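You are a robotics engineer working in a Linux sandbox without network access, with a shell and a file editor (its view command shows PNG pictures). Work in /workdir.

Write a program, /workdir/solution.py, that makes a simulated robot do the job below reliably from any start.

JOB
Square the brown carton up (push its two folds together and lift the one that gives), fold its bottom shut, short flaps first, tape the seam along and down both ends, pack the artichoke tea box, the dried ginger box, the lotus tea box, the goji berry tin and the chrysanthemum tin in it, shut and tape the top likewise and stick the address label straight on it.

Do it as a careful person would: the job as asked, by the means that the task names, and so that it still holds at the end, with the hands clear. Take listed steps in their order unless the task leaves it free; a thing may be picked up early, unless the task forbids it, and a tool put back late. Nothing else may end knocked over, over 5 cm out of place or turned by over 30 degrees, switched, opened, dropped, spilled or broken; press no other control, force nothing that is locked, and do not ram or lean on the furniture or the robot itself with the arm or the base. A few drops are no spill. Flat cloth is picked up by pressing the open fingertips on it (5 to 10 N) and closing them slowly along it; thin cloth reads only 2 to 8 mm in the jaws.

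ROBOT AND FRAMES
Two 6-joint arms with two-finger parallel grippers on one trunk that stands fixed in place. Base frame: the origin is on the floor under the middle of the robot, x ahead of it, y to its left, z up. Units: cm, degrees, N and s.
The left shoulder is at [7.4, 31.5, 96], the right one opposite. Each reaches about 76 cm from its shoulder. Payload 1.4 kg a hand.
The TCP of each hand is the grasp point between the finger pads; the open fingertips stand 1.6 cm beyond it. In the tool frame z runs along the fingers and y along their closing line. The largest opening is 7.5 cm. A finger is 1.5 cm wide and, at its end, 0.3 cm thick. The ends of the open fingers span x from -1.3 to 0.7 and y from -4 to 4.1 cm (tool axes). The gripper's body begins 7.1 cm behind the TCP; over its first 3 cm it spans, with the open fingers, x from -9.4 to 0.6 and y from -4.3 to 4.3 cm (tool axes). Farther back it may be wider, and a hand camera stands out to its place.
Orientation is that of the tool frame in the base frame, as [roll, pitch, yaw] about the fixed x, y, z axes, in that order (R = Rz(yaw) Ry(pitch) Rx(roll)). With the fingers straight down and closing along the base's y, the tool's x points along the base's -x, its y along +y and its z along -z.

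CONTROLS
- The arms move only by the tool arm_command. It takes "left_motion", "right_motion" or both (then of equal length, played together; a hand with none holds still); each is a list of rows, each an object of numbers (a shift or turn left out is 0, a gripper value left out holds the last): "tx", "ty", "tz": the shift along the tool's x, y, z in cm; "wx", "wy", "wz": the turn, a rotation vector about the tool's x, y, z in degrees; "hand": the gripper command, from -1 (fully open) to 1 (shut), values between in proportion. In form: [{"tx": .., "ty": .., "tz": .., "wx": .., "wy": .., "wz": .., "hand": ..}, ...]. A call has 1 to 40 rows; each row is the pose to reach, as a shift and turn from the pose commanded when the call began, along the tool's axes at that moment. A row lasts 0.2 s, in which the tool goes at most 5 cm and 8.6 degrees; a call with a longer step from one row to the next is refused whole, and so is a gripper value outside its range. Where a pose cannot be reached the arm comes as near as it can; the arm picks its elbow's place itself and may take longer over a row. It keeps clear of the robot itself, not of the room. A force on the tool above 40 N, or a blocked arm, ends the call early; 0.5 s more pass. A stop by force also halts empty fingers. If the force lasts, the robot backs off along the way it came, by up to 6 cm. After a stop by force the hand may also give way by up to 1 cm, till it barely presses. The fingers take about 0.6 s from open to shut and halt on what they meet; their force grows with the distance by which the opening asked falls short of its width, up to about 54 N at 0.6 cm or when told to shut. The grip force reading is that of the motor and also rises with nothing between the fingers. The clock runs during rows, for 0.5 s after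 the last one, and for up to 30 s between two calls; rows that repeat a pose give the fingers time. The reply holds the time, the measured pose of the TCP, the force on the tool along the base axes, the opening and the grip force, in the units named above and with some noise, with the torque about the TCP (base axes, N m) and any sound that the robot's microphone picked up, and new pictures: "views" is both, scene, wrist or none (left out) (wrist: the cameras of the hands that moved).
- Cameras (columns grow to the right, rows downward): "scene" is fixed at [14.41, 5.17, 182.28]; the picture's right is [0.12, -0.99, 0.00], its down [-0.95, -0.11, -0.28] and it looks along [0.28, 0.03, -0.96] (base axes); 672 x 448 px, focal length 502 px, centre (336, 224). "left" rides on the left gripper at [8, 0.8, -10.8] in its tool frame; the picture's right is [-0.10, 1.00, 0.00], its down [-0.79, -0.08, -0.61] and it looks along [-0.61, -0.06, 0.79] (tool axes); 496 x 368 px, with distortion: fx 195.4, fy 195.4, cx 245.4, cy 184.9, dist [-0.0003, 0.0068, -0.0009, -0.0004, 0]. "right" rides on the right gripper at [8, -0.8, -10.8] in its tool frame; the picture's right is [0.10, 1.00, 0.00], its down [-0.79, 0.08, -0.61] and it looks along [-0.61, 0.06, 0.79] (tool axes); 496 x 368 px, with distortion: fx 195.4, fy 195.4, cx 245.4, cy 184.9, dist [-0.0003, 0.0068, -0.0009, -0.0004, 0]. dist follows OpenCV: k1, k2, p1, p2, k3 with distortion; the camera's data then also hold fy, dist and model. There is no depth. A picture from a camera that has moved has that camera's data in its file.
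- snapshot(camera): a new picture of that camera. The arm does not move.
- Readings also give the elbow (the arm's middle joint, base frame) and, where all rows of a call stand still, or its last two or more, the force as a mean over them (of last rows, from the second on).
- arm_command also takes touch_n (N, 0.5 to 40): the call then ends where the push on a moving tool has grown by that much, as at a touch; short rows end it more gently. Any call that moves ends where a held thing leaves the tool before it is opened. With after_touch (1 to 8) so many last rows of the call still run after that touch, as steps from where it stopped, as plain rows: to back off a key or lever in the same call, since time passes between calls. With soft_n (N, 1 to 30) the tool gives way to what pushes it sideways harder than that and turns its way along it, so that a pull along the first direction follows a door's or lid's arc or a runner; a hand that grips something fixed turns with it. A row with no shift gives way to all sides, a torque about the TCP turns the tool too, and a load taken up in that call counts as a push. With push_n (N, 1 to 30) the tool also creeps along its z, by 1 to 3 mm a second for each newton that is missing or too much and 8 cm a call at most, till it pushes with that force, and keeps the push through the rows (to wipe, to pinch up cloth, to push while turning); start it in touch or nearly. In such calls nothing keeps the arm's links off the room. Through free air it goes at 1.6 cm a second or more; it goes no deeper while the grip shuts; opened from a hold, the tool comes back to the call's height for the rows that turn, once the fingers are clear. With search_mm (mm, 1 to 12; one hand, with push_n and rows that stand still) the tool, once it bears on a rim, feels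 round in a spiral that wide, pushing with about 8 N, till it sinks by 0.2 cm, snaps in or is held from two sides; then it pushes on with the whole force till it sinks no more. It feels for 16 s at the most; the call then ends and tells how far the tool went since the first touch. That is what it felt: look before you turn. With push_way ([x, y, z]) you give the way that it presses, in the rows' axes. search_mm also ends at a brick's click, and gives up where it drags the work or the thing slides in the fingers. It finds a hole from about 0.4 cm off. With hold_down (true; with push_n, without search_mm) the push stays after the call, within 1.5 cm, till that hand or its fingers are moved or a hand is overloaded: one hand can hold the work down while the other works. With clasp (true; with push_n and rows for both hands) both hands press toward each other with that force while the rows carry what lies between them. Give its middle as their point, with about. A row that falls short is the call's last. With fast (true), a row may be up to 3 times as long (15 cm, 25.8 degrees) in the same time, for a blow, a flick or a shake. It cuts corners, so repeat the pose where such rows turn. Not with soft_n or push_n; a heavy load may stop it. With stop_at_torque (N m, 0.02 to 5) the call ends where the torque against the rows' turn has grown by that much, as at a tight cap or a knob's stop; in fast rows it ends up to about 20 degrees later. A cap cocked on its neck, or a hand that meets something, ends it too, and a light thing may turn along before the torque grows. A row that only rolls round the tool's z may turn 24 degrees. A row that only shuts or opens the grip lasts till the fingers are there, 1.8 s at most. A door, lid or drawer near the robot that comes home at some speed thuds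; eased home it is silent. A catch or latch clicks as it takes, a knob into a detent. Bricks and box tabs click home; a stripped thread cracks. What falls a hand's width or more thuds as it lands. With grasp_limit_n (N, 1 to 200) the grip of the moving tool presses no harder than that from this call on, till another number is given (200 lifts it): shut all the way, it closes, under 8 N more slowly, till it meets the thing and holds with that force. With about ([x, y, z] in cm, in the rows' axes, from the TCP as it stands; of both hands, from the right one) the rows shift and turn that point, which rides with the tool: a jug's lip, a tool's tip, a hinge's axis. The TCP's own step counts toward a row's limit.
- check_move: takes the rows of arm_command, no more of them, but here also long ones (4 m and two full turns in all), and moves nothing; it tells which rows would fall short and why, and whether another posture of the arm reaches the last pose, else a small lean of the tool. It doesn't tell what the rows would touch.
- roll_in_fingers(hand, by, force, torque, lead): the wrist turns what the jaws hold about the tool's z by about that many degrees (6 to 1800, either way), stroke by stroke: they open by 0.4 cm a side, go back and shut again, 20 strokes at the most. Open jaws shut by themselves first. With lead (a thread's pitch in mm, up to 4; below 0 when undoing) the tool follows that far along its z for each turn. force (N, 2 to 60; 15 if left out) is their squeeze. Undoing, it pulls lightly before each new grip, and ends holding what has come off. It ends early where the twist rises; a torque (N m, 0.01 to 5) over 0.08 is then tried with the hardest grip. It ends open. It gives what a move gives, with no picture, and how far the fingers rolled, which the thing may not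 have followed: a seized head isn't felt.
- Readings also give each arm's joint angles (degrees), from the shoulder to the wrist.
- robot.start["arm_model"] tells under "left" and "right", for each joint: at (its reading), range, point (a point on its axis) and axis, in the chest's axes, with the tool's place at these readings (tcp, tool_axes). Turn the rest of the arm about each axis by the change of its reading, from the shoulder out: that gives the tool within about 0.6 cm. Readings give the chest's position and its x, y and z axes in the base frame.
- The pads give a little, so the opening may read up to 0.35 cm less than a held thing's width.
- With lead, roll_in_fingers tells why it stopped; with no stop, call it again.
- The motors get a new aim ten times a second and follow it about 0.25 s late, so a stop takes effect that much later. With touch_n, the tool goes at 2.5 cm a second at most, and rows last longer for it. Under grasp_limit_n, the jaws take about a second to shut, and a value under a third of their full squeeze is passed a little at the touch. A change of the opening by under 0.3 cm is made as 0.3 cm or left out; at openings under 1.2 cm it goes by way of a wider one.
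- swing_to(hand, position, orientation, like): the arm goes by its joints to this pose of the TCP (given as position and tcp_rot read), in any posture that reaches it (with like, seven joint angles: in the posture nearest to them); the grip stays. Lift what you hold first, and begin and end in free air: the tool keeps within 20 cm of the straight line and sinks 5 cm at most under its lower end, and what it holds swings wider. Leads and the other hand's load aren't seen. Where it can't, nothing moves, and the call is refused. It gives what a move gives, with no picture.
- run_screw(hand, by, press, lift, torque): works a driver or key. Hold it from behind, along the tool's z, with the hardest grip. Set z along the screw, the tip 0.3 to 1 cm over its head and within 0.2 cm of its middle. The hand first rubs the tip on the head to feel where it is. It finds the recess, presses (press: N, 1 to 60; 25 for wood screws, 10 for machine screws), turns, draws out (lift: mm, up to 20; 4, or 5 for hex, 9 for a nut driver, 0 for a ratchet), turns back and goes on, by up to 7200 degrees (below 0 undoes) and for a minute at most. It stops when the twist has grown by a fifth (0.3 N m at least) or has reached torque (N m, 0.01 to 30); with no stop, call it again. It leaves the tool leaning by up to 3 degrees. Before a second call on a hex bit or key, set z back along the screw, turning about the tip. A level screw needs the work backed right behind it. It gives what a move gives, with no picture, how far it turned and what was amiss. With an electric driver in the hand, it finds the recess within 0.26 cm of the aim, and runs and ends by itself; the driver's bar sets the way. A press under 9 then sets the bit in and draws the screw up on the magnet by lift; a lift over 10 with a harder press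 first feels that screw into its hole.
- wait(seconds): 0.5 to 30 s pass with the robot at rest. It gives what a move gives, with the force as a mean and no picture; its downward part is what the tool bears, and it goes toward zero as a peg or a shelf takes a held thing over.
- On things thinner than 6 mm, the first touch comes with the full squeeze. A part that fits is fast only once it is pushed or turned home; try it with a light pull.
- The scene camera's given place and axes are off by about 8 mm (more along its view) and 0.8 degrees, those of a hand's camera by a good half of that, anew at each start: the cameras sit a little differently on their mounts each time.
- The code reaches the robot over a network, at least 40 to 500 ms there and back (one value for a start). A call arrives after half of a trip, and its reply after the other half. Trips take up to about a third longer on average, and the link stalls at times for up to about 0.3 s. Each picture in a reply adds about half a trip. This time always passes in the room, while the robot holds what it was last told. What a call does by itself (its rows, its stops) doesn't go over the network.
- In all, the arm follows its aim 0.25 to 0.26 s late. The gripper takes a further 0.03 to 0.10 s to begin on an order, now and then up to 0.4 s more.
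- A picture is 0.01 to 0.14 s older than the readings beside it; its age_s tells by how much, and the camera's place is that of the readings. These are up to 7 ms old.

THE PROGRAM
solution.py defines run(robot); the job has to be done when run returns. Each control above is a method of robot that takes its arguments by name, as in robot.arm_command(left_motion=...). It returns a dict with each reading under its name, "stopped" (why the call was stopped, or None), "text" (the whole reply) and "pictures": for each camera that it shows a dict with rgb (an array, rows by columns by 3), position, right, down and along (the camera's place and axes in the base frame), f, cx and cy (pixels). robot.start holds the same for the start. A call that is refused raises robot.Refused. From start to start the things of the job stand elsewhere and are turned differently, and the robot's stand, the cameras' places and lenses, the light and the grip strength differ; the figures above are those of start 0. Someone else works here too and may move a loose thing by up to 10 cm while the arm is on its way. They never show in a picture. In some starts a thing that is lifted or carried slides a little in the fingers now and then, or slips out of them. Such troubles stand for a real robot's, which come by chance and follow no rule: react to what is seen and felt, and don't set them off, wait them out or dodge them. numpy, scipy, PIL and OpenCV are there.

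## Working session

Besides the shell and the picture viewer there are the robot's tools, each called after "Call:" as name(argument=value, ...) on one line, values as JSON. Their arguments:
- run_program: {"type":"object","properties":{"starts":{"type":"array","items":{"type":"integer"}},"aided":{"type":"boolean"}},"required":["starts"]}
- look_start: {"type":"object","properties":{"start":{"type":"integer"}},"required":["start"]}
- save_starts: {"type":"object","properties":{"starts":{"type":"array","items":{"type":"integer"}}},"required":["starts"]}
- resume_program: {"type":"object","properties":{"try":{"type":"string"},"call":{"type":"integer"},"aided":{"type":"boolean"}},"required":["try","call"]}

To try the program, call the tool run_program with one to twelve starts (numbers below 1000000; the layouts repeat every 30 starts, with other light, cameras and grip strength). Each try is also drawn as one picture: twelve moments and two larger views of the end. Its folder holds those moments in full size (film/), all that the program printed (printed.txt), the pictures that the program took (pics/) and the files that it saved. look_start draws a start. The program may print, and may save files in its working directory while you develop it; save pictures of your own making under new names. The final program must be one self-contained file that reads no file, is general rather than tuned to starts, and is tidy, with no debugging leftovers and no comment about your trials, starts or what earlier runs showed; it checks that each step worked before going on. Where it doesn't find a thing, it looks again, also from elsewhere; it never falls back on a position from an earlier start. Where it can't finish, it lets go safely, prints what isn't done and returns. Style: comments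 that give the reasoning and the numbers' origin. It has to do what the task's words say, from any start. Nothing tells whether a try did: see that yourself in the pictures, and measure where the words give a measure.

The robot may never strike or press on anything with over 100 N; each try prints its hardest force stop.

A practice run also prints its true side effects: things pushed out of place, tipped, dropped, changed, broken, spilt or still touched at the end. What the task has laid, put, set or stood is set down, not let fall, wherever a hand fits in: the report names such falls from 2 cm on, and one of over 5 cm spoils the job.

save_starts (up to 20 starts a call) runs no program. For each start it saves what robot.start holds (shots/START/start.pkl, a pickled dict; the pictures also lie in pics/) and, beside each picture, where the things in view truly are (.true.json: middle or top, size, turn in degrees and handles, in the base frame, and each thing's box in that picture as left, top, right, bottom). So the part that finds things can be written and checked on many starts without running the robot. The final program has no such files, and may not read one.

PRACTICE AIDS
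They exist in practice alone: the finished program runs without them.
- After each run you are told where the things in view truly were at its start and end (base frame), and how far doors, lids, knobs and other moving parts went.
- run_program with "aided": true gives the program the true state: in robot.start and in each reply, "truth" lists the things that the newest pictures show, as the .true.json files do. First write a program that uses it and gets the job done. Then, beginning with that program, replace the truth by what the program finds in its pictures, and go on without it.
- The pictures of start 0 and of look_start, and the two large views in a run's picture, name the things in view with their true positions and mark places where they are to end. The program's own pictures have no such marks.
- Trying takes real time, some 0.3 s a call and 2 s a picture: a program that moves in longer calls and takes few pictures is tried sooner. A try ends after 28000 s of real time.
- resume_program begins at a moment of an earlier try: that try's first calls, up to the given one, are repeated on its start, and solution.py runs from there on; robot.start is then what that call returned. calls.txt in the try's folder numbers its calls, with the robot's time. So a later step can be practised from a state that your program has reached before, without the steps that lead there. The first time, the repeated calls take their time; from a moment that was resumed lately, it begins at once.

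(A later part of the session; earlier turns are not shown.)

```bash
cd /workdir; grep -c TROUBLE runs/063_*/log.txt; for f in runs/063_*/log.txt; do echo $f; grep -n "TROUBLE\|^[0-9]* slid\|stopped in\|^[0-9]* grip\|^[0-9]* in " $f | cut -c1-170; done | head -150
```

```text
runs/063_start468/log.txt:0
runs/063_start480/log.txt:0
runs/063_start492/log.txt:0
runs/063_start493/log.txt:0
runs/063_start494/log.txt:0
runs/063_start496/log.txt:0
runs/063_start498/log.txt:4
runs/063_start499/log.txt:0
runs/063_start508/log.txt:0
runs/063_start509/log.txt:0
runs/063_start528/log.txt:0
runs/063_start78/log.txt:1
runs/063_start468/log.txt
112:239 grip |l(-0.2 0.1 -0.1) w4.57 D(-0.9 0.1 0.7) t90 (-10.3 29.2 3.0) y36 t3 
114:245 in |l(-0.4 0.1 -0.6) w4.57 D(-0.9 0.2 0.5) t90 (2.2 5.9 7.5) y-0 t17 
123:260 grip |l(-0.1 0.2 0.2) w5.21 D(-0.9 0.2 0.5) t90 (-1.8 22.1 2.9) y36 t3 
125:266 in |l(-0.1 0.2 -0.1) w5.18 D(-0.9 0.2 -0.4) t90 (-4.1 -1.0 7.7) y31 t9 
134:282 grip |l(0.1 0.2 0.7) w4.76 D(-1.5 0.0 0.4) t90 (-3.6 34.1 3.3) y34 t13 ftf=-8
136:288 in |l(-0.3 0.1 -0.6) w4.58 D(-0.8 0.1 0.6) t90 (2.7 -5.7 7.0) y-1 t12 ftf=-8
145:303 grip |l(0.1 0.5 0.4) w5.30 D(-0.9 0.0 0.9) t90 (7.0 28.3 3.1) y36 t8 ftf=-8
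147:309 in |l(0.3 0.1 0.0) w5.26 D(-0.9 0.1 0.0) t90 (-3.6 -6.9 7.8) y71 t3 ftf=-8
163:336 grip |l(0.1 0.1 0.4) w4.60 D(-1.6 -0.0 0.1) t90 (-4.8 34.1 3.1) y60 t7 ftf=-8
165:342 in |l(0.1 0.1 0.1) w4.58 D(-0.9 0.1 1.5) t90 (-4.4 6.5 8.0) y-2 t4 ftf=-8
runs/063_start480/log.txt
112:239 grip |l(-0.1 0.1 0.0) w4.69 D(-0.4 -0.0 -0.3) t90 (-9.2 30.4 2.8) y35 t0 ftf=-5
114:245 in |l(-0.4 -0.1 -0.4) w4.67 D(-0.3 -0.0 0.0) t90 (2.8 5.6 7.5) y-5 t15 ftf=-5
123:261 grip |l(-0.0 0.0 0.1) w5.12 D(-0.3 -0.0 -0.2) t90 (-1.6 22.2 2.8) y30 t0 ftf=-5
125:267 in |l(-0.1 -0.1 0.2) w5.12 D(-0.4 -0.2 0.2) t90 (-3.5 -0.9 8.2) y-10 t8 ftf=-5
134:282 grip |l(-0.1 0.0 -0.1) w4.71 D(-1.0 -0.2 -0.7) t90 (-2.9 33.9 2.8) y26 t0 ftf=-8
136:288 in |l(-0.3 0.0 -0.2) w4.70 D(-0.2 -0.1 0.0) t90 (3.1 -5.8 8.1) y5 t15 ftf=-8
145:303 grip |l(0.0 0.0 0.3) w5.13 D(-0.3 -0.1 -0.1) t90 (7.4 27.4 2.8) y31 t0 ftf=-8
147:309 in |l(0.2 0.1 0.3) w5.13 D(-0.3 -0.2 0.0) t90 (-3.4 -6.8 8.1) y-85 t7 ftf=-8
156:325 grip |l(0.1 0.2 0.8) w5.00 D(-0.9 -0.1 -1.4) t90 (4.7 38.1 3.1) y32 t8 ftf=-8
157:328 slid |l(-0.1 0.0 -0.3) w7.21 D(-0.9 -0.1 -1.4) t90 (-1.5 34.5 2.8) y32 t0 ftf=-8
162:337 grip |l(-0.0 0.1 0.2) w4.69 D(-0.8 -0.1 -1.5) t90 (-1.3 34.6 2.9) y27 t0 ftf=-8
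164:343 in |l(0.1 0.1 0.2) w4.69 D(-0.2 0.1 0.4) t90 (-3.6 6.2 8.3) y5 t7 ftf=-8
runs/063_start492/log.txt
104:203 grip |l(-0.0 -0.0 0.0) w4.50 D(-0.6 0.0 -0.1) t90 (-9.2 29.2 2.8) y34 t0 ftf=-6
106:209 in |l(-0.5 -0.2 -0.5) w4.50 D(-0.5 0.1 -0.6) t90 (2.6 5.2 7.5) y-1 t14 ftf=-6
115:224 grip |l(0.0 0.0 0.3) w5.29 D(-0.5 0.1 -0.5) t90 (-1.0 21.7 2.8) y34 t0 ftf=-6
117:230 in |l(0.2 0.0 0.2) w5.28 D(-0.5 -0.4 -1.3) t90 (-3.6 -1.2 7.8) y-29 t11 ftf=-6
126:245 grip |l(-0.0 0.0 0.0) w4.71 D(-1.0 -0.6 -0.3) t90 (-2.6 32.8 2.8) y47 t0 ftf=-9
128:251 in |l(-0.4 0.0 -0.1) w4.71 D(-0.2 -0.3 -1.6) t90 (2.8 -6.4 7.9) y-7 t16 ftf=-9
137:267 grip |l(-0.2 0.1 -0.0) w5.17 D(-0.4 -0.4 -0.7) t90 (8.4 26.7 2.8) y32 t0 ftf=-9
139:273 in |l(0.2 0.2 0.2) w5.17 D(-0.5 -0.4 -0.9) t90 (-3.6 -7.5 8.4) y-32 t7 ftf=-9
148:288 grip |l(0.3 0.1 0.6) w4.86 D(-0.9 -0.5 -2.2) t90 (4.8 37.2 3.1) y15 t7 ftf=-9
149:291 slid |l(-0.3 0.1 -0.3) w7.21 D(-0.9 -0.5 -2.2) t90 (-1.2 33.7 2.8) y15 t0 ftf=-9
157:306 grip |l(0.0 -0.1 0.0) w4.50 D(-0.8 -0.5 -2.1) t90 (-1.2 33.7 2.9) y16 t0 ftf=-9
159:312 in |l(0.4 0.1 0.1) w4.50 D(-0.2 -0.4 -0.6) t90 (-3.4 6.2 8.2) y-1 t7 ftf=-9
runs/063_start493/log.txt
117:264 grip |l(-0.1 -0.1 0.1) w5.12 D(-0.3 0.1 0.7) t90 (-8.5 26.4 2.8) y27 t1 
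119:270 in |l(-0.1 -0.1 0.1) w4.76 D(-0.2 0.0 0.8) t90 (3.3 5.6 7.0) y-1 t7 
128:286 grip |l(-0.0 0.0 0.0) w5.28 D(-0.2 0.0 0.7) t90 (-1.9 17.5 2.8) y25 t1 
130:292 in |l(-0.1 0.1 0.1) w5.14 D(-0.2 0.3 0.7) t90 (-3.2 -0.8 7.9) y-81 t6 
139:308 grip |l(-0.1 -0.0 0.0) w4.64 D(-0.4 0.3 -0.1) t90 (-1.7 29.8 2.8) y29 t0 ftf=-8
141:314 in |l(-0.3 -0.1 0.2) w4.64 D(-0.2 0.3 0.1) t90 (3.8 -5.8 8.4) y-5 t16 ftf=-8
150:330 grip |l(-0.0 -0.0 -0.0) w5.12 D(-0.2 0.2 1.0) t90 (7.4 21.8 2.8) y24 t0 ftf=-8
152:336 in |l(0.1 -0.0 0.1) w5.12 D(-0.2 0.2 0.9) t90 (-2.9 -6.8 8.2) y-85 t7 ftf=-8
161:352 grip |l(-0.1 -0.1 0.0) w4.52 D(-0.3 -0.1 -0.8) t90 (4.8 32.8 2.9) y26 t2 ftf=-8
163:358 in |l(0.0 0.1 0.1) w4.52 D(-0.2 0.2 0.3) t90 (-3.6 6.5 8.2) y2 t10 ftf=-8
runs/063_start494/log.txt
109:229 grip |l(0.0 0.0 -0.1) w4.64 D(-0.7 0.7 1.8) t90 (-10.1 30.3 2.8) y37 t0 ftf=-5
111:235 in |l(-0.2 -0.2 -0.4) w4.64 D(-0.6 0.8 1.7) t90 (2.6 6.6 7.7) y-3 t15 ftf=-5
120:250 grip |l(-0.1 -0.0 -0.0) w5.15 D(-0.7 0.9 1.9) t90 (-2.4 22.5 2.8) y31 t0 ftf=-5
122:256 in |l(0.2 -0.0 0.2) w5.15 D(-0.7 0.9 1.2) t90 (-3.8 0.2 8.3) y-18 t7 ftf=-5
131:272 grip |l(-0.0 -0.2 0.1) w4.74 D(-1.4 0.8 2.1) t90 (-3.7 34.2 2.8) y27 t0 ftf=-8
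133:278 in |l(-0.1 -0.2 0.0) w4.70 D(-0.5 1.7 1.4) t90 (2.9 -4.7 8.0) y6 t16 ftf=-8
142:293 grip |l(0.1 0.0 0.1) w5.12 D(-0.6 1.7 0.8) t90 (7.0 28.5 2.8) y31 t0 ftf=-8
144:299 in |l(0.3 -0.0 0.4) w5.12 D(-0.7 1.5 0.8) t90 (-3.5 -5.9 8.3) y84 t6 ftf=-8
153:314 grip |l(0.2 0.3 0.8) w4.86 D(-1.4 1.2 -1.3) t90 (4.3 39.1 3.1) y15 t7 ftf=-8
154:317 slid |l(-0.2 -0.1 -0.4) w7.20 D(-1.4 1.2 -1.3) t90 (-1.8 35.2 2.8) y14 t0 ftf=-8
162:333 grip |l(-0.0 -0.1 -0.0) w4.54 D(-1.3 1.2 -1.3) t90 (-1.6 35.3 2.8) y13 t0 ftf=-8
164:339 in |l(0.1 -0.1 0.2) w4.54 D(-0.6 1.0 1.2) t90 (-4.1 7.1 8.2) y1 t7 ftf=-8
runs/063_start496/log.txt
107:217 grip |l(0.2 -0.0 -0.0) w4.60 D(-0.3 -0.4 -0.8) t90 (-11.6 33.9 2.8) y39 t0 
109:223 in |l(-0.3 0.1 -0.3) w4.52 D(-0.2 -0.3 -1.2) t90 (3.0 5.5 7.7) y-2 t15 
118:239 grip |l(0.2 -0.0 -0.0) w5.12 D(-0.3 -0.4 -1.0) t90 (-3.4 26.4 2.8) y33 t0 
120:245 in |l(0.1 -0.1 0.2) w5.12 D(-0.4 -0.4 -1.6) t90 (-3.6 -1.5 8.4) y6 t8 
129:261 grip |l(0.1 -0.2 0.2) w4.56 D(-1.1 -0.6 -0.5) t90 (-5.2 38.0 2.8) y25 t0 ftf=-8
131:267 in |l(-0.0 0.2 -0.0) w4.56 D(-0.2 -0.5 -0.2) t90 (3.2 -6.7 8.0) y2 t16 ftf=-8
140:283 grip |l(0.2 0.0 0.4) w5.16 D(-0.2 -0.5 -0.0) t90 (5.7 31.6 2.8) y32 t0 ftf=-8
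142:289 in |l(0.5 -0.1 0.2) w5.16 D(-0.2 -0.3 -1.3) t90 (-3.4 -7.6 8.0) y62 t6 ftf=-8
151:305 grip |l(0.2 0.2 0.8) w4.54 D(-0.9 -0.8 -2.4) t90 (2.4 42.6 3.4) y34 t18 ftf=-8
153:311 in |l(0.1 -0.1 0.2) w4.52 D(-0.2 -0.6 -0.3) t90 (-3.6 5.2 8.0) y1 t10 ftf=-8
runs/063_start498/log.txt
5:TROUBLE cannot find the tape gun
9:TROUBLE cannot find the tape gun
13:TROUBLE cannot find the tape gun
17:TROUBLE cannot find the tape gun
125:275 grip |l(-0.0 -0.2 -0.1) w4.50 D(-0.0 0.2 -1.2) t90 (-8.9 29.3 2.8) y36 t0 ftf=-5
127:281 in |l(-0.1 0.0 -0.3) w4.50 D(0.1 0.2 -1.8) t90 (3.6 5.6 8.2) y0 t15 ftf=-5
136:297 grip |l(0.0 0.1 0.2) w5.13 D(0.1 0.2 -1.7) t90 (0.1 22.2 3.1) y34 t5 ftf=-5
138:304 in |l(0.2 -0.2 0.4) w5.13 D(-0.1 0.1 -1.1) t90 (-3.4 -0.9 8.3) y-10 t7 ftf=-5
147:320 grip |l(-0.0 0.1 0.1) w4.56 D(-0.7 0.1 -1.1) t90 (-2.7 33.3 2.9) y18 t3 ftf=-8
149:326 in |l(-0.4 0.1 -0.6) w4.56 D(0.4 0.0 -2.6) t90 (3.3 -5.2 7.4) y1 t17 ftf=-8
158:341 grip |l(0.1 0.1 0.1) w5.17 D(0.4 -0.1 -2.3) t90 (9.4 27.7 3.0) y37 t4 ftf=-8
160:347 in |l(0.4 -0.1 0.3) w5.17 D(-0.1 -0.1 -0.3) t90 (-3.1 -7.4 8.3) y-67 t8 ftf=-8
176:374 grip |l(-0.1 -0.1 0.0) w4.56 D(-0.5 -0.4 -1.6) t90 (-2.9 32.4 3.0) y21 t2 ftf=-8
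178:380 in |l(0.2 0.0 0.4) w4.56 D(-0.1 0.1 1.1) t90 (-3.5 5.9 8.5) y2 t10 ftf=-8
runs/063_start499/log.txt
107:216 grip |l(-0.2 0.1 0.1) w4.48 D(-1.2 0.5 1.3) t90 (-9.9 29.0 2.8) y37 t0 ftf=-5
109:222 in |l(-0.3 -0.3 -0.4) w4.48 D(-1.1 0.7 1.5) t90 (2.1 6.5 7.4) y1 t15 ftf=-5
118:237 grip |l(-0.0 -0.0 0.2) w5.18 D(-1.0 0.7 1.6) t90 (-1.1 22.3 2.8) y38 t0 ftf=-5
120:243 in |l(0.2 -0.2 0.1) w5.18 D(-1.1 0.7 2.0) t90 (-4.3 -0.6 7.7) y32 t8 ftf=-5
129:259 grip |l(-0.2 0.1 -0.1) w4.64 D(-1.7 0.7 1.2) t90 (-4.1 33.8 2.8) y54 t0 ftf=-8
131:265 in |l(-0.2 0.2 0.2) w4.51 D(-1.2 0.6 1.6) t90 (2.4 -5.6 8.3) y2 t16 ftf=-8
140:281 grip |l(-0.2 0.1 0.2) w5.12 D(-1.2 0.6 1.6) t90 (6.7 28.5 2.8) y39 t0 ftf=-8
142:287 in |l(0.2 -0.1 0.2) w5.12 D(-1.3 0.5 1.5) t90 (-4.1 -6.6 8.0) y-82 t7 ftf=-8
151:302 grip |l(0.3 0.3 1.0) w5.09 D(-1.9 0.4 -0.6) t90 (2.8 38.8 3.1) y55 t7 ftf=-8
152:305 slid |l(-0.1 -0.3 -0.4) w7.17 D(-1.9 0.4 -0.6) t90 (-2.3 34.2 2.8) y57 t0 ftf=-8
160:320 grip |l(-0.3 0.1 0.1) w4.61 D(-1.8 0.5 -0.7) t90 (-2.1 34.3 2.8) y64 t0 ftf=-8
162:326 in |l(0.1 -0.3 0.2) w4.51 D(-1.1 0.7 1.3) t90 (-4.5 6.7 7.9) y-5 t40 ftf=-8
runs/063_start508/log.txt
110:215 grip |l(0.0 -0.1 0.0) w4.51 D(-1.3 1.9 3.9) t90 (-10.0 29.1 2.8) y36 t0 ftf=-5
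112:221 in |l(-0.3 -0.2 -0.7) w4.51 D(-1.2 1.8 4.1) t90 (1.6 7.7 7.2) y3 t15 ftf=-5
121:237 grip |l(0.0 -0.2 -0.0) w5.13 D(-1.2 1.8 3.9) t90 (-3.4 24.1 2.8) y36 t0 ftf=-5
123:243 in |l(-0.0 -0.1 0.2) w5.13 D(-1.4 1.7 3.1) t90 (-4.5 0.6 8.3) y32 t8 ftf=-5
132:259 grip |l(0.1 -0.0 0.1) w4.71 D(-2.0 1.7 3.1) t90 (-5.7 35.5 2.8) y21 t0 ftf=-8
134:265 in |l(0.0 -0.1 -0.2) w4.65 D(-1.3 1.7 3.7) t90 (2.7 -3.7 7.8) y8 t16 ftf=-8
143:281 grip |l(-0.0 0.1 0.1) w5.13 D(-1.3 1.6 3.7) t90 (4.8 30.0 2.8) y38 t0 ftf=-8
145:287 in |l(0.2 0.2 0.1) w5.13 D(-1.4 1.4 3.9) t90 (-4.1 -5.3 8.1) y84 t7 ftf=-8
154:303 grip |l(0.3 0.3 0.8) w5.02 D(-1.9 1.5 2.0) t90 (0.7 40.4 3.1) y30 t8 ftf=-9
155:306 slid |l(-0.2 0.0 -0.4) w7.18 D(-1.9 1.5 2.0) t90 (-4.9 36.7 2.8) y29 t0 ftf=-9
161:   >> 313 stopped in row 11 (left hand): the arm was blocked; the commanded pose is now the measured one
167:328 grip |l(-0.0 -0.0 0.0) w4.65 D(-1.8 1.6 2.0) t90 (-4.2 36.8 2.8) y13 t0 ftf=-9
169:334 in |l(-0.1 -0.1 0.1) w4.65 D(-1.3 1.7 2.8) t90 (-5.0 7.5 8.1) y9 t8 ftf=-9
runs/063_start509/log.txt
110:229 grip |l(-0.1 0.1 -0.0) w4.52 D(0.0 -0.6 -1.2) t90 (-8.3 28.2 2.8) y30 t0 ftf=-5
112:235 in |l(-0.2 -0.2 -0.4) w4.52 D(-0.1 -0.5 -0.2) t90 (3.3 5.3 7.6) y-1 t15 ftf=-5
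121:251 grip |l(-0.0 -0.0 0.1) w5.20 D(-0.1 -0.5 -0.3) t90 (-1.0 20.2 2.9) y32 t3 ftf=-5
123:257 in |l(0.2 0.1 0.3) w5.20 D(-0.2 -0.4 -1.4) t90 (-3.4 -1.5 8.3) y-47 t9 ftf=-5
135:280 grip |l(-0.0 0.0 -0.0) w4.52 D(-0.6 -0.4 -1.5) t90 (-7.0 28.9 2.9) y30 t3 ftf=-8
137:286 in |l(-0.4 0.0 -0.6) w4.52 D(-0.0 -0.4 -1.3) t90 (3.1 -6.2 7.7) y-2 t13 ftf=-8
146:302 grip |l(-0.1 0.1 0.1) w5.12 D(-0.1 -0.4 -1.1) t90 (8.1 25.4 2.8) y31 t0 ftf=-8
148:308 in |l(-0.0 0.3 -0.2) w5.12 D(-0.2 -0.6 -2.0) t90 (-3.5 -7.2 8.2) y-32 t8 ftf=-8
157:324 grip |l(0.1 0.2 0.6) w5.20 D(-0.8 -0.5 -3.0) t90 (5.0 36.1 2.9) y30 t2 ftf=-8
158:327 slid |l(-0.1 0.2 -0.3) w7.23 D(-0.8 -0.5 -3.0) t90 (9.2 25.8 2.8) y26 t0 ftf=-8
163:336 grip |l(-0.0 0.2 0.1) w5.10 D(-0.7 -0.4 -3.2) t90 (9.5 25.9 2.9) y26 t2 ftf=-8
165:342 in |l(0.2 0.1 0.3) w4.78 D(0.0 -0.3 -1.5) t90 (-3.2 6.2 6.9) y-2 t6 ftf=-8
runs/063_start528/log.txt
113:238 grip |l(-0.0 0.1 0.2) w4.68 D(-0.8 0.1 0.1) t90 (-10.7 29.2 2.8) y37 t0 
115:244 in |l(-0.2 -0.2 -0.4) w4.66 D(-0.7 0.2 -0.1) t90 (2.5 6.1 7.3) y-1 t19 
124:260 grip |l(-0.0 0.0 0.1) w5.16 D(-0.7 0.2 -0.0) t90 (-1.9 22.3 2.9) y36 t3 
126:266 in |l(0.0 -0.1 0.3) w5.14 D(-1.2 -0.1 -0.5) t90 (-4.3 -0.6 8.5) y-7 t8 
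139:290 grip |l(-0.1 0.0 -0.0) w4.68 D(-1.7 0.0 -0.4) t90 (-6.7 28.2 2.9) y45 t0 ftf=-8
141:296 in |l(-0.1 -0.0 -0.4) w4.68 D(-0.7 0.1 0.4) t90 (2.5 -5.5 8.0) y-6 t15 ftf=-8
150:311 grip |l(0.1 0.0 0.3) w5.60 D(-0.7 0.1 0.5) t90 (6.4 28.6 2.9) y38 t2 ftf=-8
151:314 slid |l(-0.0 0.0 -0.5) w7.22 D(-0.7 0.1 0.5) t90 (-1.5 23.0 2.8) y41 t0 ftf=-8
156:322 grip |l(0.1 0.2 0.2) w5.20 D(-0.7 0.1 0.4) t90 (-1.4 23.0 2.8) y41 t0 ftf=-8
158:328 in |l(0.5 0.1 0.2) w5.20 D(-0.9 0.1 -0.3) t90 (-3.9 -7.2 8.0) y-18 t7 ftf=-8
174:355 grip |l(0.1 0.1 0.4) w4.62 D(-1.7 -0.1 -0.9) t90 (-4.7 33.6 3.0) y56 t6 ftf=-8
176:361 in |l(0.2 -0.2 0.2) w4.56 D(-0.7 0.1 0.2) t90 (-4.3 6.0 7.9) y-1 t5 ftf=-8
runs/063_start78/log.txt
106:213 grip |l(0.0 0.0 0.2) w4.69 D(-0.9 0.3 0.7) t90 (-11.2 30.7 2.8) y43 t0 ftf=-5
108:219 in |l(-0.3 -0.1 -0.5) w4.69 D(-0.8 0.4 0.2) t90 (2.3 5.7 7.1) y-5 t15 ftf=-5
117:235 grip |l(-0.0 0.1 0.1) w5.31 D(-0.8 0.3 0.4) t90 (-2.2 23.6 2.8) y37 t0 ftf=-5
118:   >> 236 stopped in row 4 (left hand): the held thing left the tool; the commanded pose is now the measured one
119:TROUBLE the chrysanthemum tin has slipped out
125:254 grip |l(-0.1 0.0 0.0) w5.31 D(-0.9 0.3 0.7) t90 (-2.5 23.4 2.8) y38 t0 ftf=-5
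127:260 in |l(-0.1 -0.1 -0.0) w5.21 D(-0.9 0.2 0.5) t90 (-4.2 -1.1 7.9) y27 t10 ftf=-5
139:283 grip |l(0.1 -0.1 0.1) w4.69 D(-1.5 0.1 0.2) t90 (-7.0 29.0 2.8) y52 t0 ftf=-8
141:289 in |l(-0.3 -0.1 -0.5) w4.69 D(-0.9 0.2 1.1) t90 (2.8 -5.7 7.5) y-6 t15 ftf=-8
```

```bash
cd /workdir; head -30 runs/063_start498/log.txt | cut -c1-200; ls runs/063_start498/pics | head -30; echo; sed -n 150,170p runs/063_start508/log.txt | cut -c1-200; echo; sed -n 150,168p runs/063_start509/log.txt | cut -c1-200
```

```text
== 0 finding the things: call 1, clock 1, cpu 0.0
missing ['table', 'carton']
missing ['table', 'carton', 'dried ginger box', 'lotus tea box']
missing ['tape gun']
TROUBLE cannot find the tape gun
missing ['table']
missing ['table', 'carton', 'tape gun']
missing ['tape gun']
TROUBLE cannot find the tape gun
missing ['table']
missing ['table', 'carton', 'tape gun']
missing ['tape gun']
TROUBLE cannot find the tape gun
missing ['table', 'carton']
missing ['table', 'carton', 'tape gun', 'address label']
missing ['tape gun']
TROUBLE cannot find the tape gun
missing []
61  see carton q0.62/220  (47.7 -7.8 7.9) sh2 f[0,0,0,0] D(1.2 -0.8 -2.9) t0 bw=178
61  see tape g q0.69/123  (38.9 15.2 76.9 -91.2) D(0.5 -0.3 0.0 1.2)
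61  see addres q0.83/58  (55.9 -34.4 81.5 -24.4) D(0.7 -0.8 0.0 -1.6)
61  see artich q0.60/22  (68.3 31.7 76.8 80.5) D(1.7 -0.2 0.0 9.5)
61  see dried  q0.78/26  (61.3 31.7 76.8 -98.0) D(1.3 -0.2 0.0 8.0)
61  see lotus  q0.77/34  (54.3 31.6 76.8 81.6) D(0.9 -0.1 0.0 8.4)
61  see goji b q0.75/22  (66.0 20.7 76.8 -6.0) D(1.8 -0.0 0.0 -0.0)
61  see chrysa q0.74/20  (56.3 21.3 76.8 -6.0) D(1.5 -0.6 0.0 -0.0)
== 1 squaring the carton: call 62, clock 85, cpu 56.2
place (46.5 -2.8 -16.9) ease 2.5
66  see carton q0.66/352  (48.8 -7.8 6.1) sh2 f[-1,0,-1,1] D(0.2 -0.6 -1.1) t0 bw=178
72  see carton q0.72/354  (44.7 -10.4 -16.8) sh2 f[-1,-1,-1,2] D(0.4 -0.4 -1.2) t0 bw=178
000_left.json
000_left.png
000_right.json
000_right.png
000_scene.json
000_scene.png
003_scene.json
003_scene.png
004_left.json
004_left.png
005_right.json
005_right.png
008_scene.json
008_scene.png
009_left.json
009_left.png
010_right.json
010_right.png
013_scene.json
013_scene.png
014_left.json
014_left.png
015_right.json
015_right.png
016_scene.json
016_scene.png
019_scene.json
019_scene.png
020_left.json
020_left.png

grasp artichoke tea box [170 -20] ease 1.4
297  see artich q0.70/49 0/3 (67.0 27.9 76.8 -93.4) D(-2.0 3.6 0.0 3.4)
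298 round |l(0.0 -0.0 0.3) w7.23 D(-2.0 1.5 2.0) t90 (0.2 39.9 2.8) y37 t0 ftf=-9
300  see artich q0.72/58 1/3 (67.3 27.7 76.8 -93.0) D(-2.3 3.8 0.0 3.0)
303 grip |l(0.3 0.3 0.8) w5.02 D(-1.9 1.5 2.0) t90 (0.7 40.4 3.1) y30 t8 ftf=-9
306 slid |l(-0.2 0.0 -0.4) w7.18 D(-1.9 1.5 2.0) t90 (-4.9 36.7 2.8) y29 t0 ftf=-9
grasp artichoke tea box [20  0] ease 1.5
309  see artich q0.61/49 0/3 (61.0 28.9 76.8 -99.2) D(-2.0 3.1 0.0 1.2)
   >> 310  left hand out of reach, approached as far as the arm can: row 4 (row 4: joint 4 at its end (1 is at the shoulder); short by 1.1 cm and 1.0 degrees)
310 round |l(0.0 0.0 0.0) w7.18 D(-1.9 1.6 1.9) t90 (-4.8 36.7 2.8) y29 t0 ftf=-9
   >> 311  left hand out of reach, approached as far as the arm can: row 1 (row 1: the arm can't take that pose from this posture; short by 0.8 cm and 1.0 degrees)
   >> 313 stopped in row 11 (left hand): the arm was blocked; the commanded pose is now the measured one
318  see artich q0.89/33  (61.0 28.9 76.8 -101.4) D(-2.0 3.1 0.0 3.4)
grasp artichoke tea box [160   0] ease 2.7
322  see artich q0.60/59 1/3 (61.1 28.8 76.8 -101.7) D(-2.1 3.2 0.0 3.7)
323 round |l(-0.0 -0.0 0.4) w7.18 D(-1.8 1.6 2.0) t90 (-4.6 36.8 2.8) y28 t0 ftf=-9
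325  see artich q0.71/47 0/3 (60.9 28.9 76.8 -102.3) D(-1.7 3.0 0.0 3.3)
328 grip |l(-0.0 -0.0 0.0) w4.65 D(-1.8 1.6 2.0) t90 (-4.2 36.8 2.8) y13 t0 ftf=-9
333  see carton q0.71/268  (40.2 -0.1 -37.8) sh91 f[-1,-2,-9,-3] D(-1.3 1.7 2.8) t90 ftf=-9
334 in |l(-0.1 -0.1 0.1) w4.65 D(-1.3 1.7 2.8) t90 (-5.0 7.5 8.1) y9 t8 ftf=-9
335 set |l(0.2 -0.1 0.4) w4.65 D(-1.3 1.7 2.8) t90 (-4.8 7.5 3.0) y8 t8 ftf=-9

313  see goji b q0.77/21 0/3 (36.4 -0.5 76.7 59.0) D(-0.8 -0.4 0.0 -0.0)
313 out |l(0.0 -0.2 -0.0) w6.11 D(-0.8 -0.5 -3.0) t90 (-3.9 -7.1 2.7) y-33 t0 ftf=-8
== 11 packing: call 314, clock 495, cpu 79.3
grasp artichoke tea box [180 -20] ease 1.6
319  see artich q0.70/42 0/3 (64.3 32.7 76.8 -90.1) D(0.7 -1.2 0.0 0.1)
320 round |l(-0.2 -0.1 0.3) w7.23 D(-0.8 -0.5 -3.0) t90 (4.6 35.9 2.8) y31 t0 ftf=-8
322  see artich q0.83/49 0/3 (64.7 33.0 76.8 -94.2) D(0.3 -1.5 0.0 4.2)
324 grip |l(0.1 0.2 0.6) w5.20 D(-0.8 -0.5 -3.0) t90 (5.0 36.1 2.9) y30 t2 ftf=-8
327 slid |l(-0.1 0.2 -0.3) w7.23 D(-0.8 -0.5 -3.0) t90 (9.2 25.8 2.8) y26 t0 ftf=-8
grasp artichoke tea box [ 0 15] ease 1.4
330  see artich q0.82/65 0/3 (63.7 21.4 76.8 -93.0) D(-0.0 -0.9 0.0 -2.0)
331 round |l(-0.1 0.1 0.4) w7.23 D(-0.7 -0.4 -3.2) t90 (9.3 25.8 2.8) y26 t0 ftf=-8
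333  see artich q0.84/56 1/3 (63.6 21.3 76.8 -94.1) D(0.1 -0.8 0.0 -0.9)
336 grip |l(-0.0 0.2 0.1) w5.10 D(-0.7 -0.4 -3.2) t90 (9.5 25.9 2.9) y26 t2 ftf=-8
341  see carton q0.68/253  (41.8 3.4 -32.5) sh90 f[1,3,-9,-2] D(0.0 -0.3 -1.5) t90 ftf=-8
342 in |l(0.2 0.1 0.3) w4.78 D(0.0 -0.3 -1.5) t90 (-3.2 6.2 6.9) y-2 t6 ftf=-8
343 set |l(0.3 0.1 1.6) w4.78 D(-0.0 -0.2 -1.5) t90 (-3.1 6.2 2.9) y-2 t6 ftf=-8
347  see artich q0.72/26 0/3 (42.5 10.7 76.7 55.4) D(-0.2 -0.2 0.0 0.6)
347 out |l(0.1 0.1 -0.3) w5.59 D(-0.3 -0.2 -0.3) t90 (-3.3 6.2 2.7) y-1 t0 ftf=-8
```

```bash
cd /workdir; wc -l src/*.py; sed -n 1,260p src/g_job.py
```

```text
     5 src/a_doc.py
   114 src/a_geom.py
   115 src/b_arm.py
   246 src/c_move.py
   171 src/d_things.py
   424 src/e_fit.py
   188 src/e_see.py
    75 src/e_truth.py
   208 src/f_poses.py
   982 src/g_job.py
    57 src/z_dev.py
    13 src/z_run.py
  2598 total


# ---------------------------------------------------------------- the job

REST = dict(left=Pose([27, 36, 102], tool(-35, 25)), right=Pose([27, -36, 102], tool(35, 25)))
LOOKOUTS = [REST] + [dict(left=Pose([x, y, z], tool(-yaw, pitch)), right=Pose([x, -y, z], tool(yaw, pitch)))
                     for x, y, z, yaw, pitch in ((27, 47, 99, 35, 15), (38, 26, 103, 10, 28))]
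SHUT = dict(left=0, right=0)
ATTEMPTS = 5
MISHAPS = (Trouble, ValueError, IndexError)  # the last two come of a picture in which there is nothing to fit


class Job:
    """Each step starts from what was last seen, so that it can be taken up again after a mishap."""

    def __init__(self, robot):
        self.world = World()
        self.arms = Arms(robot, self.world.obstacles)
        self.eyes = Eyes(robot, self.arms, self.world)
        self.homes = {}  # where each thing was picked up
        self.packed, self.label_grip, self.site = [], None, None
        self.maybe = []  # the other states that the carton may be in if a step goes wrong
        self.flaps_held = self.taped = False
        self.bad_strips = 0

    @property
    def carton(self):
        return self.world.carton

    def steps(self):
        return [('finding the things', self.survey),
                ('squaring the carton', self.square),
                ('standing it bottom up', self.stand_bottom_up),
                ('folding the bottom shut', self.fold_shut),
                ('taping the bottom', self.tape),
                ('laying it on its side', self.lay_down),
                ('standing it upright', self.stand_upright),
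                *[('packing', self.pack_next)] * len(GOODS),
                ('folding the top shut', self.fold_shut),
                ('taping the top', self.tape),
                ('sticking the label on', self.stick_label),
                ('smoothing the label', self.smooth_label)]

    def attempt(self, step):
        for tries in range(ATTEMPTS):
            try:
                if tries:
                    self.let_go(keep=['address label'])  # it would cling to the fingers
                    self.take_stock()
                step()
                self.maybe = []
                return
            except MISHAPS:
                import sys, traceback; trouble = sys.exc_info()[1]; isinstance(trouble, Trouble) or note(traceback.format_exc()[-900:])  #D
                note('TROUBLE', trouble); film(self, always=True)  #D
                if tries == ATTEMPTS - 1:
                    raise

    # ------------------------------------------------------------ looking

    def survey(self):
        for poses in LOOKOUTS:
            self.arms.travel(SHUT, **poses)
            before = self.eyes.save()
            missing = self.eyes.survey()
            note('missing', missing)  #D
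            if not missing:
                for name in ('carton', *LOOSE): show_look(self, name)  #D
                return
            self.eyes.restore(before)
        raise Trouble('cannot find the ' + ', '.join(missing))

    def take_stock(self):
        if self.carton:
            for poses in LOOKOUTS:
                self.arms.travel(SHUT, **poses)
                found = self.eyes.look_at_carton(others=self.maybe, scan=() if self.carton.lying or self.taped else OUT, within=18)
                show_look(self, 'carton')  #D
                if found:
                    return
            raise Trouble('cannot find the carton')

    def see(self, **doubts):
        found = self.eyes.look_at_carton(**doubts)
        show_look(self, 'carton')  #D
        if not found:
            raise Trouble('the carton is not as expected')

    def approach(self, opening=None, scan=(), **goals):
        """Go to poses near the carton and look at it from there."""
        place = self.carton.place
        self.arms.travel(opening, **goals)
        self.see(scan=scan)
        far, round_ = place.gap(self.carton.place)
        if far > 3 or round_ > 12:
            raise Trouble('the carton has moved')

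    def reach_for(self, name, side, opening, choose_way):
        """Bring the open fingers round a thing, again if it has been moved meanwhile.
        The way there, in the thing's axes, starts where the hand looks at it and ends in the grip. Gives the grip."""
        arms = self.arms
        for _ in range(5):
            *lead, grip = choose_way()
            try:
                arms.travel({side: opening}, **{side: self.world.places[name] @ lead[0]})
            except Trouble:  # perhaps it is not there at all
                self.seek(name)
                raise
            if self.shift_of(name, side, grip) < 2:
                place = self.world.places[name]
                arms.try_move(**{side: [place @ pose for pose in (*lead[1:], grip)]}, speed=7, rest=1)
                show(self, 'round', name)  #D
                # Between the fingers it may hardly show; then the grip will tell.
                if arms.tip(side)[2] < (place @ grip @ TIP)[2] + 1.5 and not self.shift_of(name, side, grip) > 1.5:
                    return grip
                arms.try_move(**{side: [place @ pose for pose in lead[::-1]]}, speed=10)
            self.seek(name)
        raise Trouble('the %s does not stay in place' % name)

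    def shift_of(self, name, side, grip):
        """How far a thing is from where it was last seen, with 6 degrees as 1 cm; NaN if it does not show."""
        before = self.world.places[name]
        found = self.eyes.look_at(name, 'scene', side)
        show_look(self, name)  #D
        far, round_ = (before @ grip).gap(self.world.places[name] @ grip)
        return max(far, round_ / 6) if found else math.nan

    def seek(self, name):
        """A good may also have fallen into the carton."""
        for poses in LOOKOUTS + [dict(left=self.carton.rim @ packing(slot, OVER_FLAPS)) for slot in SLOTS['box'][:2] if name in GOODS]:
            self.arms.travel(**poses)
            found = self.eyes.look_at(name, *CAMERAS, within=100)
            show_look(self, name)  #D
            if found and self.in_carton(name):
                raise Trouble('the %s has fallen into the carton' % name)
            if found:
                return
        raise Trouble('cannot find the ' + name)

    def viewpoint(self, side, point, normal):
        """A comfortable pose from which a hand's camera looks squarely at a point, past its fingers."""
        arms, mount = self.arms, self.eyes.mount[side]
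        poses, merits = [], []
        for _ in range(500):
            way = unit(normal + 0.5 * Z + arms.dice.normal(0, 0.4, 3))
            eye = point + arms.dice.uniform(17, 28) * way
            R = tool(heading(point - eye) + arms.dice.uniform(-45, 45), arms.dice.uniform(0, 55), arms.dice.uniform(-15, 15))
            pose = Pose(eye - R @ mount.p, R)
            across, down, ahead = (pose @ mount).inv() @ point
            if abs(across) < 0.9 * ahead and -0.65 * ahead < down < 0.5 * abs(across) - 0.2 * ahead:
                poses.append(pose)
                merits.append(2.5 * way @ normal - pose.gap(arms.goal[side])[0] / 150)
        eases = arms.ease(side, poses, self.world.obstacles(), hand_balls(arms.width(side)))
        return poses[int(np.argmax(np.minimum(eases, 2.5) + merits))]

    # ------------------------------------------------------------ holding and letting go

    def hold(self, name, side, grip, balls):
        place, home = self.world.places[name], self.homes.get(name)
        if not home or home.gap(place)[0] > 3 and name not in self.world.fallen:  # where someone else has put it, it belongs
            self.homes[name] = place
        self.world.places[name], self.world.holder[name] = grip.inv(), side
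        self.eyes.doubt(name, SLIDE, anew=True)
        self.arms.held[side] = np.c_[grip.inv() @ balls[:, :3], balls[:, 3]]

    def release(self, name, place):
        side = self.world.holder.pop(name)
        self.world.places[name] = place
        self.eyes.doubt(name, on_table(1, 8 * (name not in TINS)), anew=True)
        self.arms.load[side], self.arms.held[side] = None, np.zeros((0, 4))

    def still_holds(self, name):
        if self.arms.width(self.world.holder[name]) < GRIPPED[name] - 1:
            self.release(name, self.homes[name])
            self.world.fallen.add(name)
        return name in self.world.holder

    def check_held(self, name):
        if not self.still_holds(name):
            raise Trouble('the %s has slipped out' % name)

    def put_back(self, name):
        arms, side = self.arms, self.world.holder[name]
        home = self.homes[name] @ self.world.places[name].inv()
        arms.travel(**{side: home + 8 * Z})
        arms.try_move(**{side: [home + 2.5 * Z, home]}, speed=7)
        self.release(name, self.homes[name])
        arms.try_move(**{side: home}, speed=4)
        arms.grip(side, min(GRIPPED[name] + 2.6, 7.5), grasp_limit_n=200)
        arms.try_move(**{side: home + 9 * Z}, speed=12)
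        self.eyes.look_at(name, 'scene', side)
        show_look(self, name)  #D

    def draw_back(self, side):
        """Out of touch: along the fingers and up, as far as there is room for that."""
        arms, pose = self.arms, self.arms.pose(side)
        if min(block.gap(arms.balls(side, pose)[0, 4:]) for block in self.world.obstacles()) < 2:
            backs = (0,) if side in self.world.holder.values() else (3.5, 0)
            ways = [[pose @ Pose(-back * Z) + rise * Z for rise in (0.5, up)] for up in (6, 3) for back in backs]
            eases = arms.ease(side, [way[-1] for way in ways], self.world.room(), arms.hand(side))
            arms.try_move(**{side: ways[int(np.argmax(np.minimum(eases, 0.5)))]}, speed=8)

    def let_go(self, keep=()):
        """Draw both hands back from whatever they touch, and put back what they hold."""
        arms, holder = self.arms, self.world.holder
        self.flaps_held = False
        if self.carton and not self.taped:  # folded flaps spring back by two fifths, and the long ones hold the short ones down
            pinned = self.flap('near') > 36
            for wall in OUT:
                rest = SPRUNG if wall in ('near', 'far') else 90 if pinned else 66
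                self.carton.set_flaps(min(self.flap(wall), rest), wall)
        held = [name for name in sorted(set(holder) - set(keep)) if self.still_holds(name)]
        for side in SIDES:
            if side not in holder.values() and 0.1 < arms.width(side) < 1:
                arms.try_move(**{side: arms.pose(side)}, opening={side: 2}, rest=2)
            self.draw_back(side)
        for name in held:
            self.put_back(name)
        arms.travel(SHUT, **REST)

    def give_up(self):
        for _ in range(3):
            with contextlib.suppress(*MISHAPS):
                return self.let_go()

    # ------------------------------------------------------------ where to work

    def ease(self, hands, shapes=(), hold=(), without=()):
        """How comfortable each of some plans is, in cm: the least gap between the room and the hands'
        poses, the carton's shapes or (on the table) the points in hold. hands: (side, balls, poses of each plan)."""
        blocks = self.world.room(without)
        eases = [self.arms.ease(side, [p for plan in plans for p in plan], blocks, balls).reshape(len(plans), -1).min(1)
                 for side, balls, plans in hands]
        if len(shapes):
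            eases += [block.gap(np.array(shapes)) for block in blocks]
        if len(hold):
            eases.append(self.world.from_edge(np.array(hold)).min(1))
        return np.min(eases, axis=0)

    def best_place(self, ease, guess, spread=(3, 3, 5), pull=0.03):
        """A random search, ever finer, for a place that is comfortable (3 cm is plenty) and near the guess."""
        guess = best = vec(*guess.p[:2], yaw_of(guess))
        for scale, count in ((2, 100), (1, 40), (0.6, 30), (0.35, 30), (0.2, 20)):
            tries = np.vstack([best, best + self.arms.dice.normal(0, scale, (count, 3)) * spread])
            eases = np.minimum(ease([spot(*t) for t in tries]), 3)
            pick = np.argmax(eases - pull * np.linalg.norm((tries - guess) * [1, 1, 0.4], axis=1))
            best = tries[pick]
        note('place', f1(best), 'ease %.1f' % eases[pick])  #D
        return spot(*best), eases[pick]

    def ease_at(self, places, hands, shape, hold=(), without=()):
        """The same for work whose poses, shape and footing are given in the axes of its place."""
        return self.ease([(side, balls, [[place @ p for p in poses] for place in places]) for side, balls, poses in hands],
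                         [np.c_[place @ shape[:, :3], shape[:, 3]] for place in places],
                         [place @ np.array(hold) for place in places] if len(hold) else (), without)

    # ------------------------------------------------------------ squaring

    def ease_to_square(self, floors):
        return np.max([self.ease_to_push(floors, pitch) for pitch in (12, 26)], axis=0)
```

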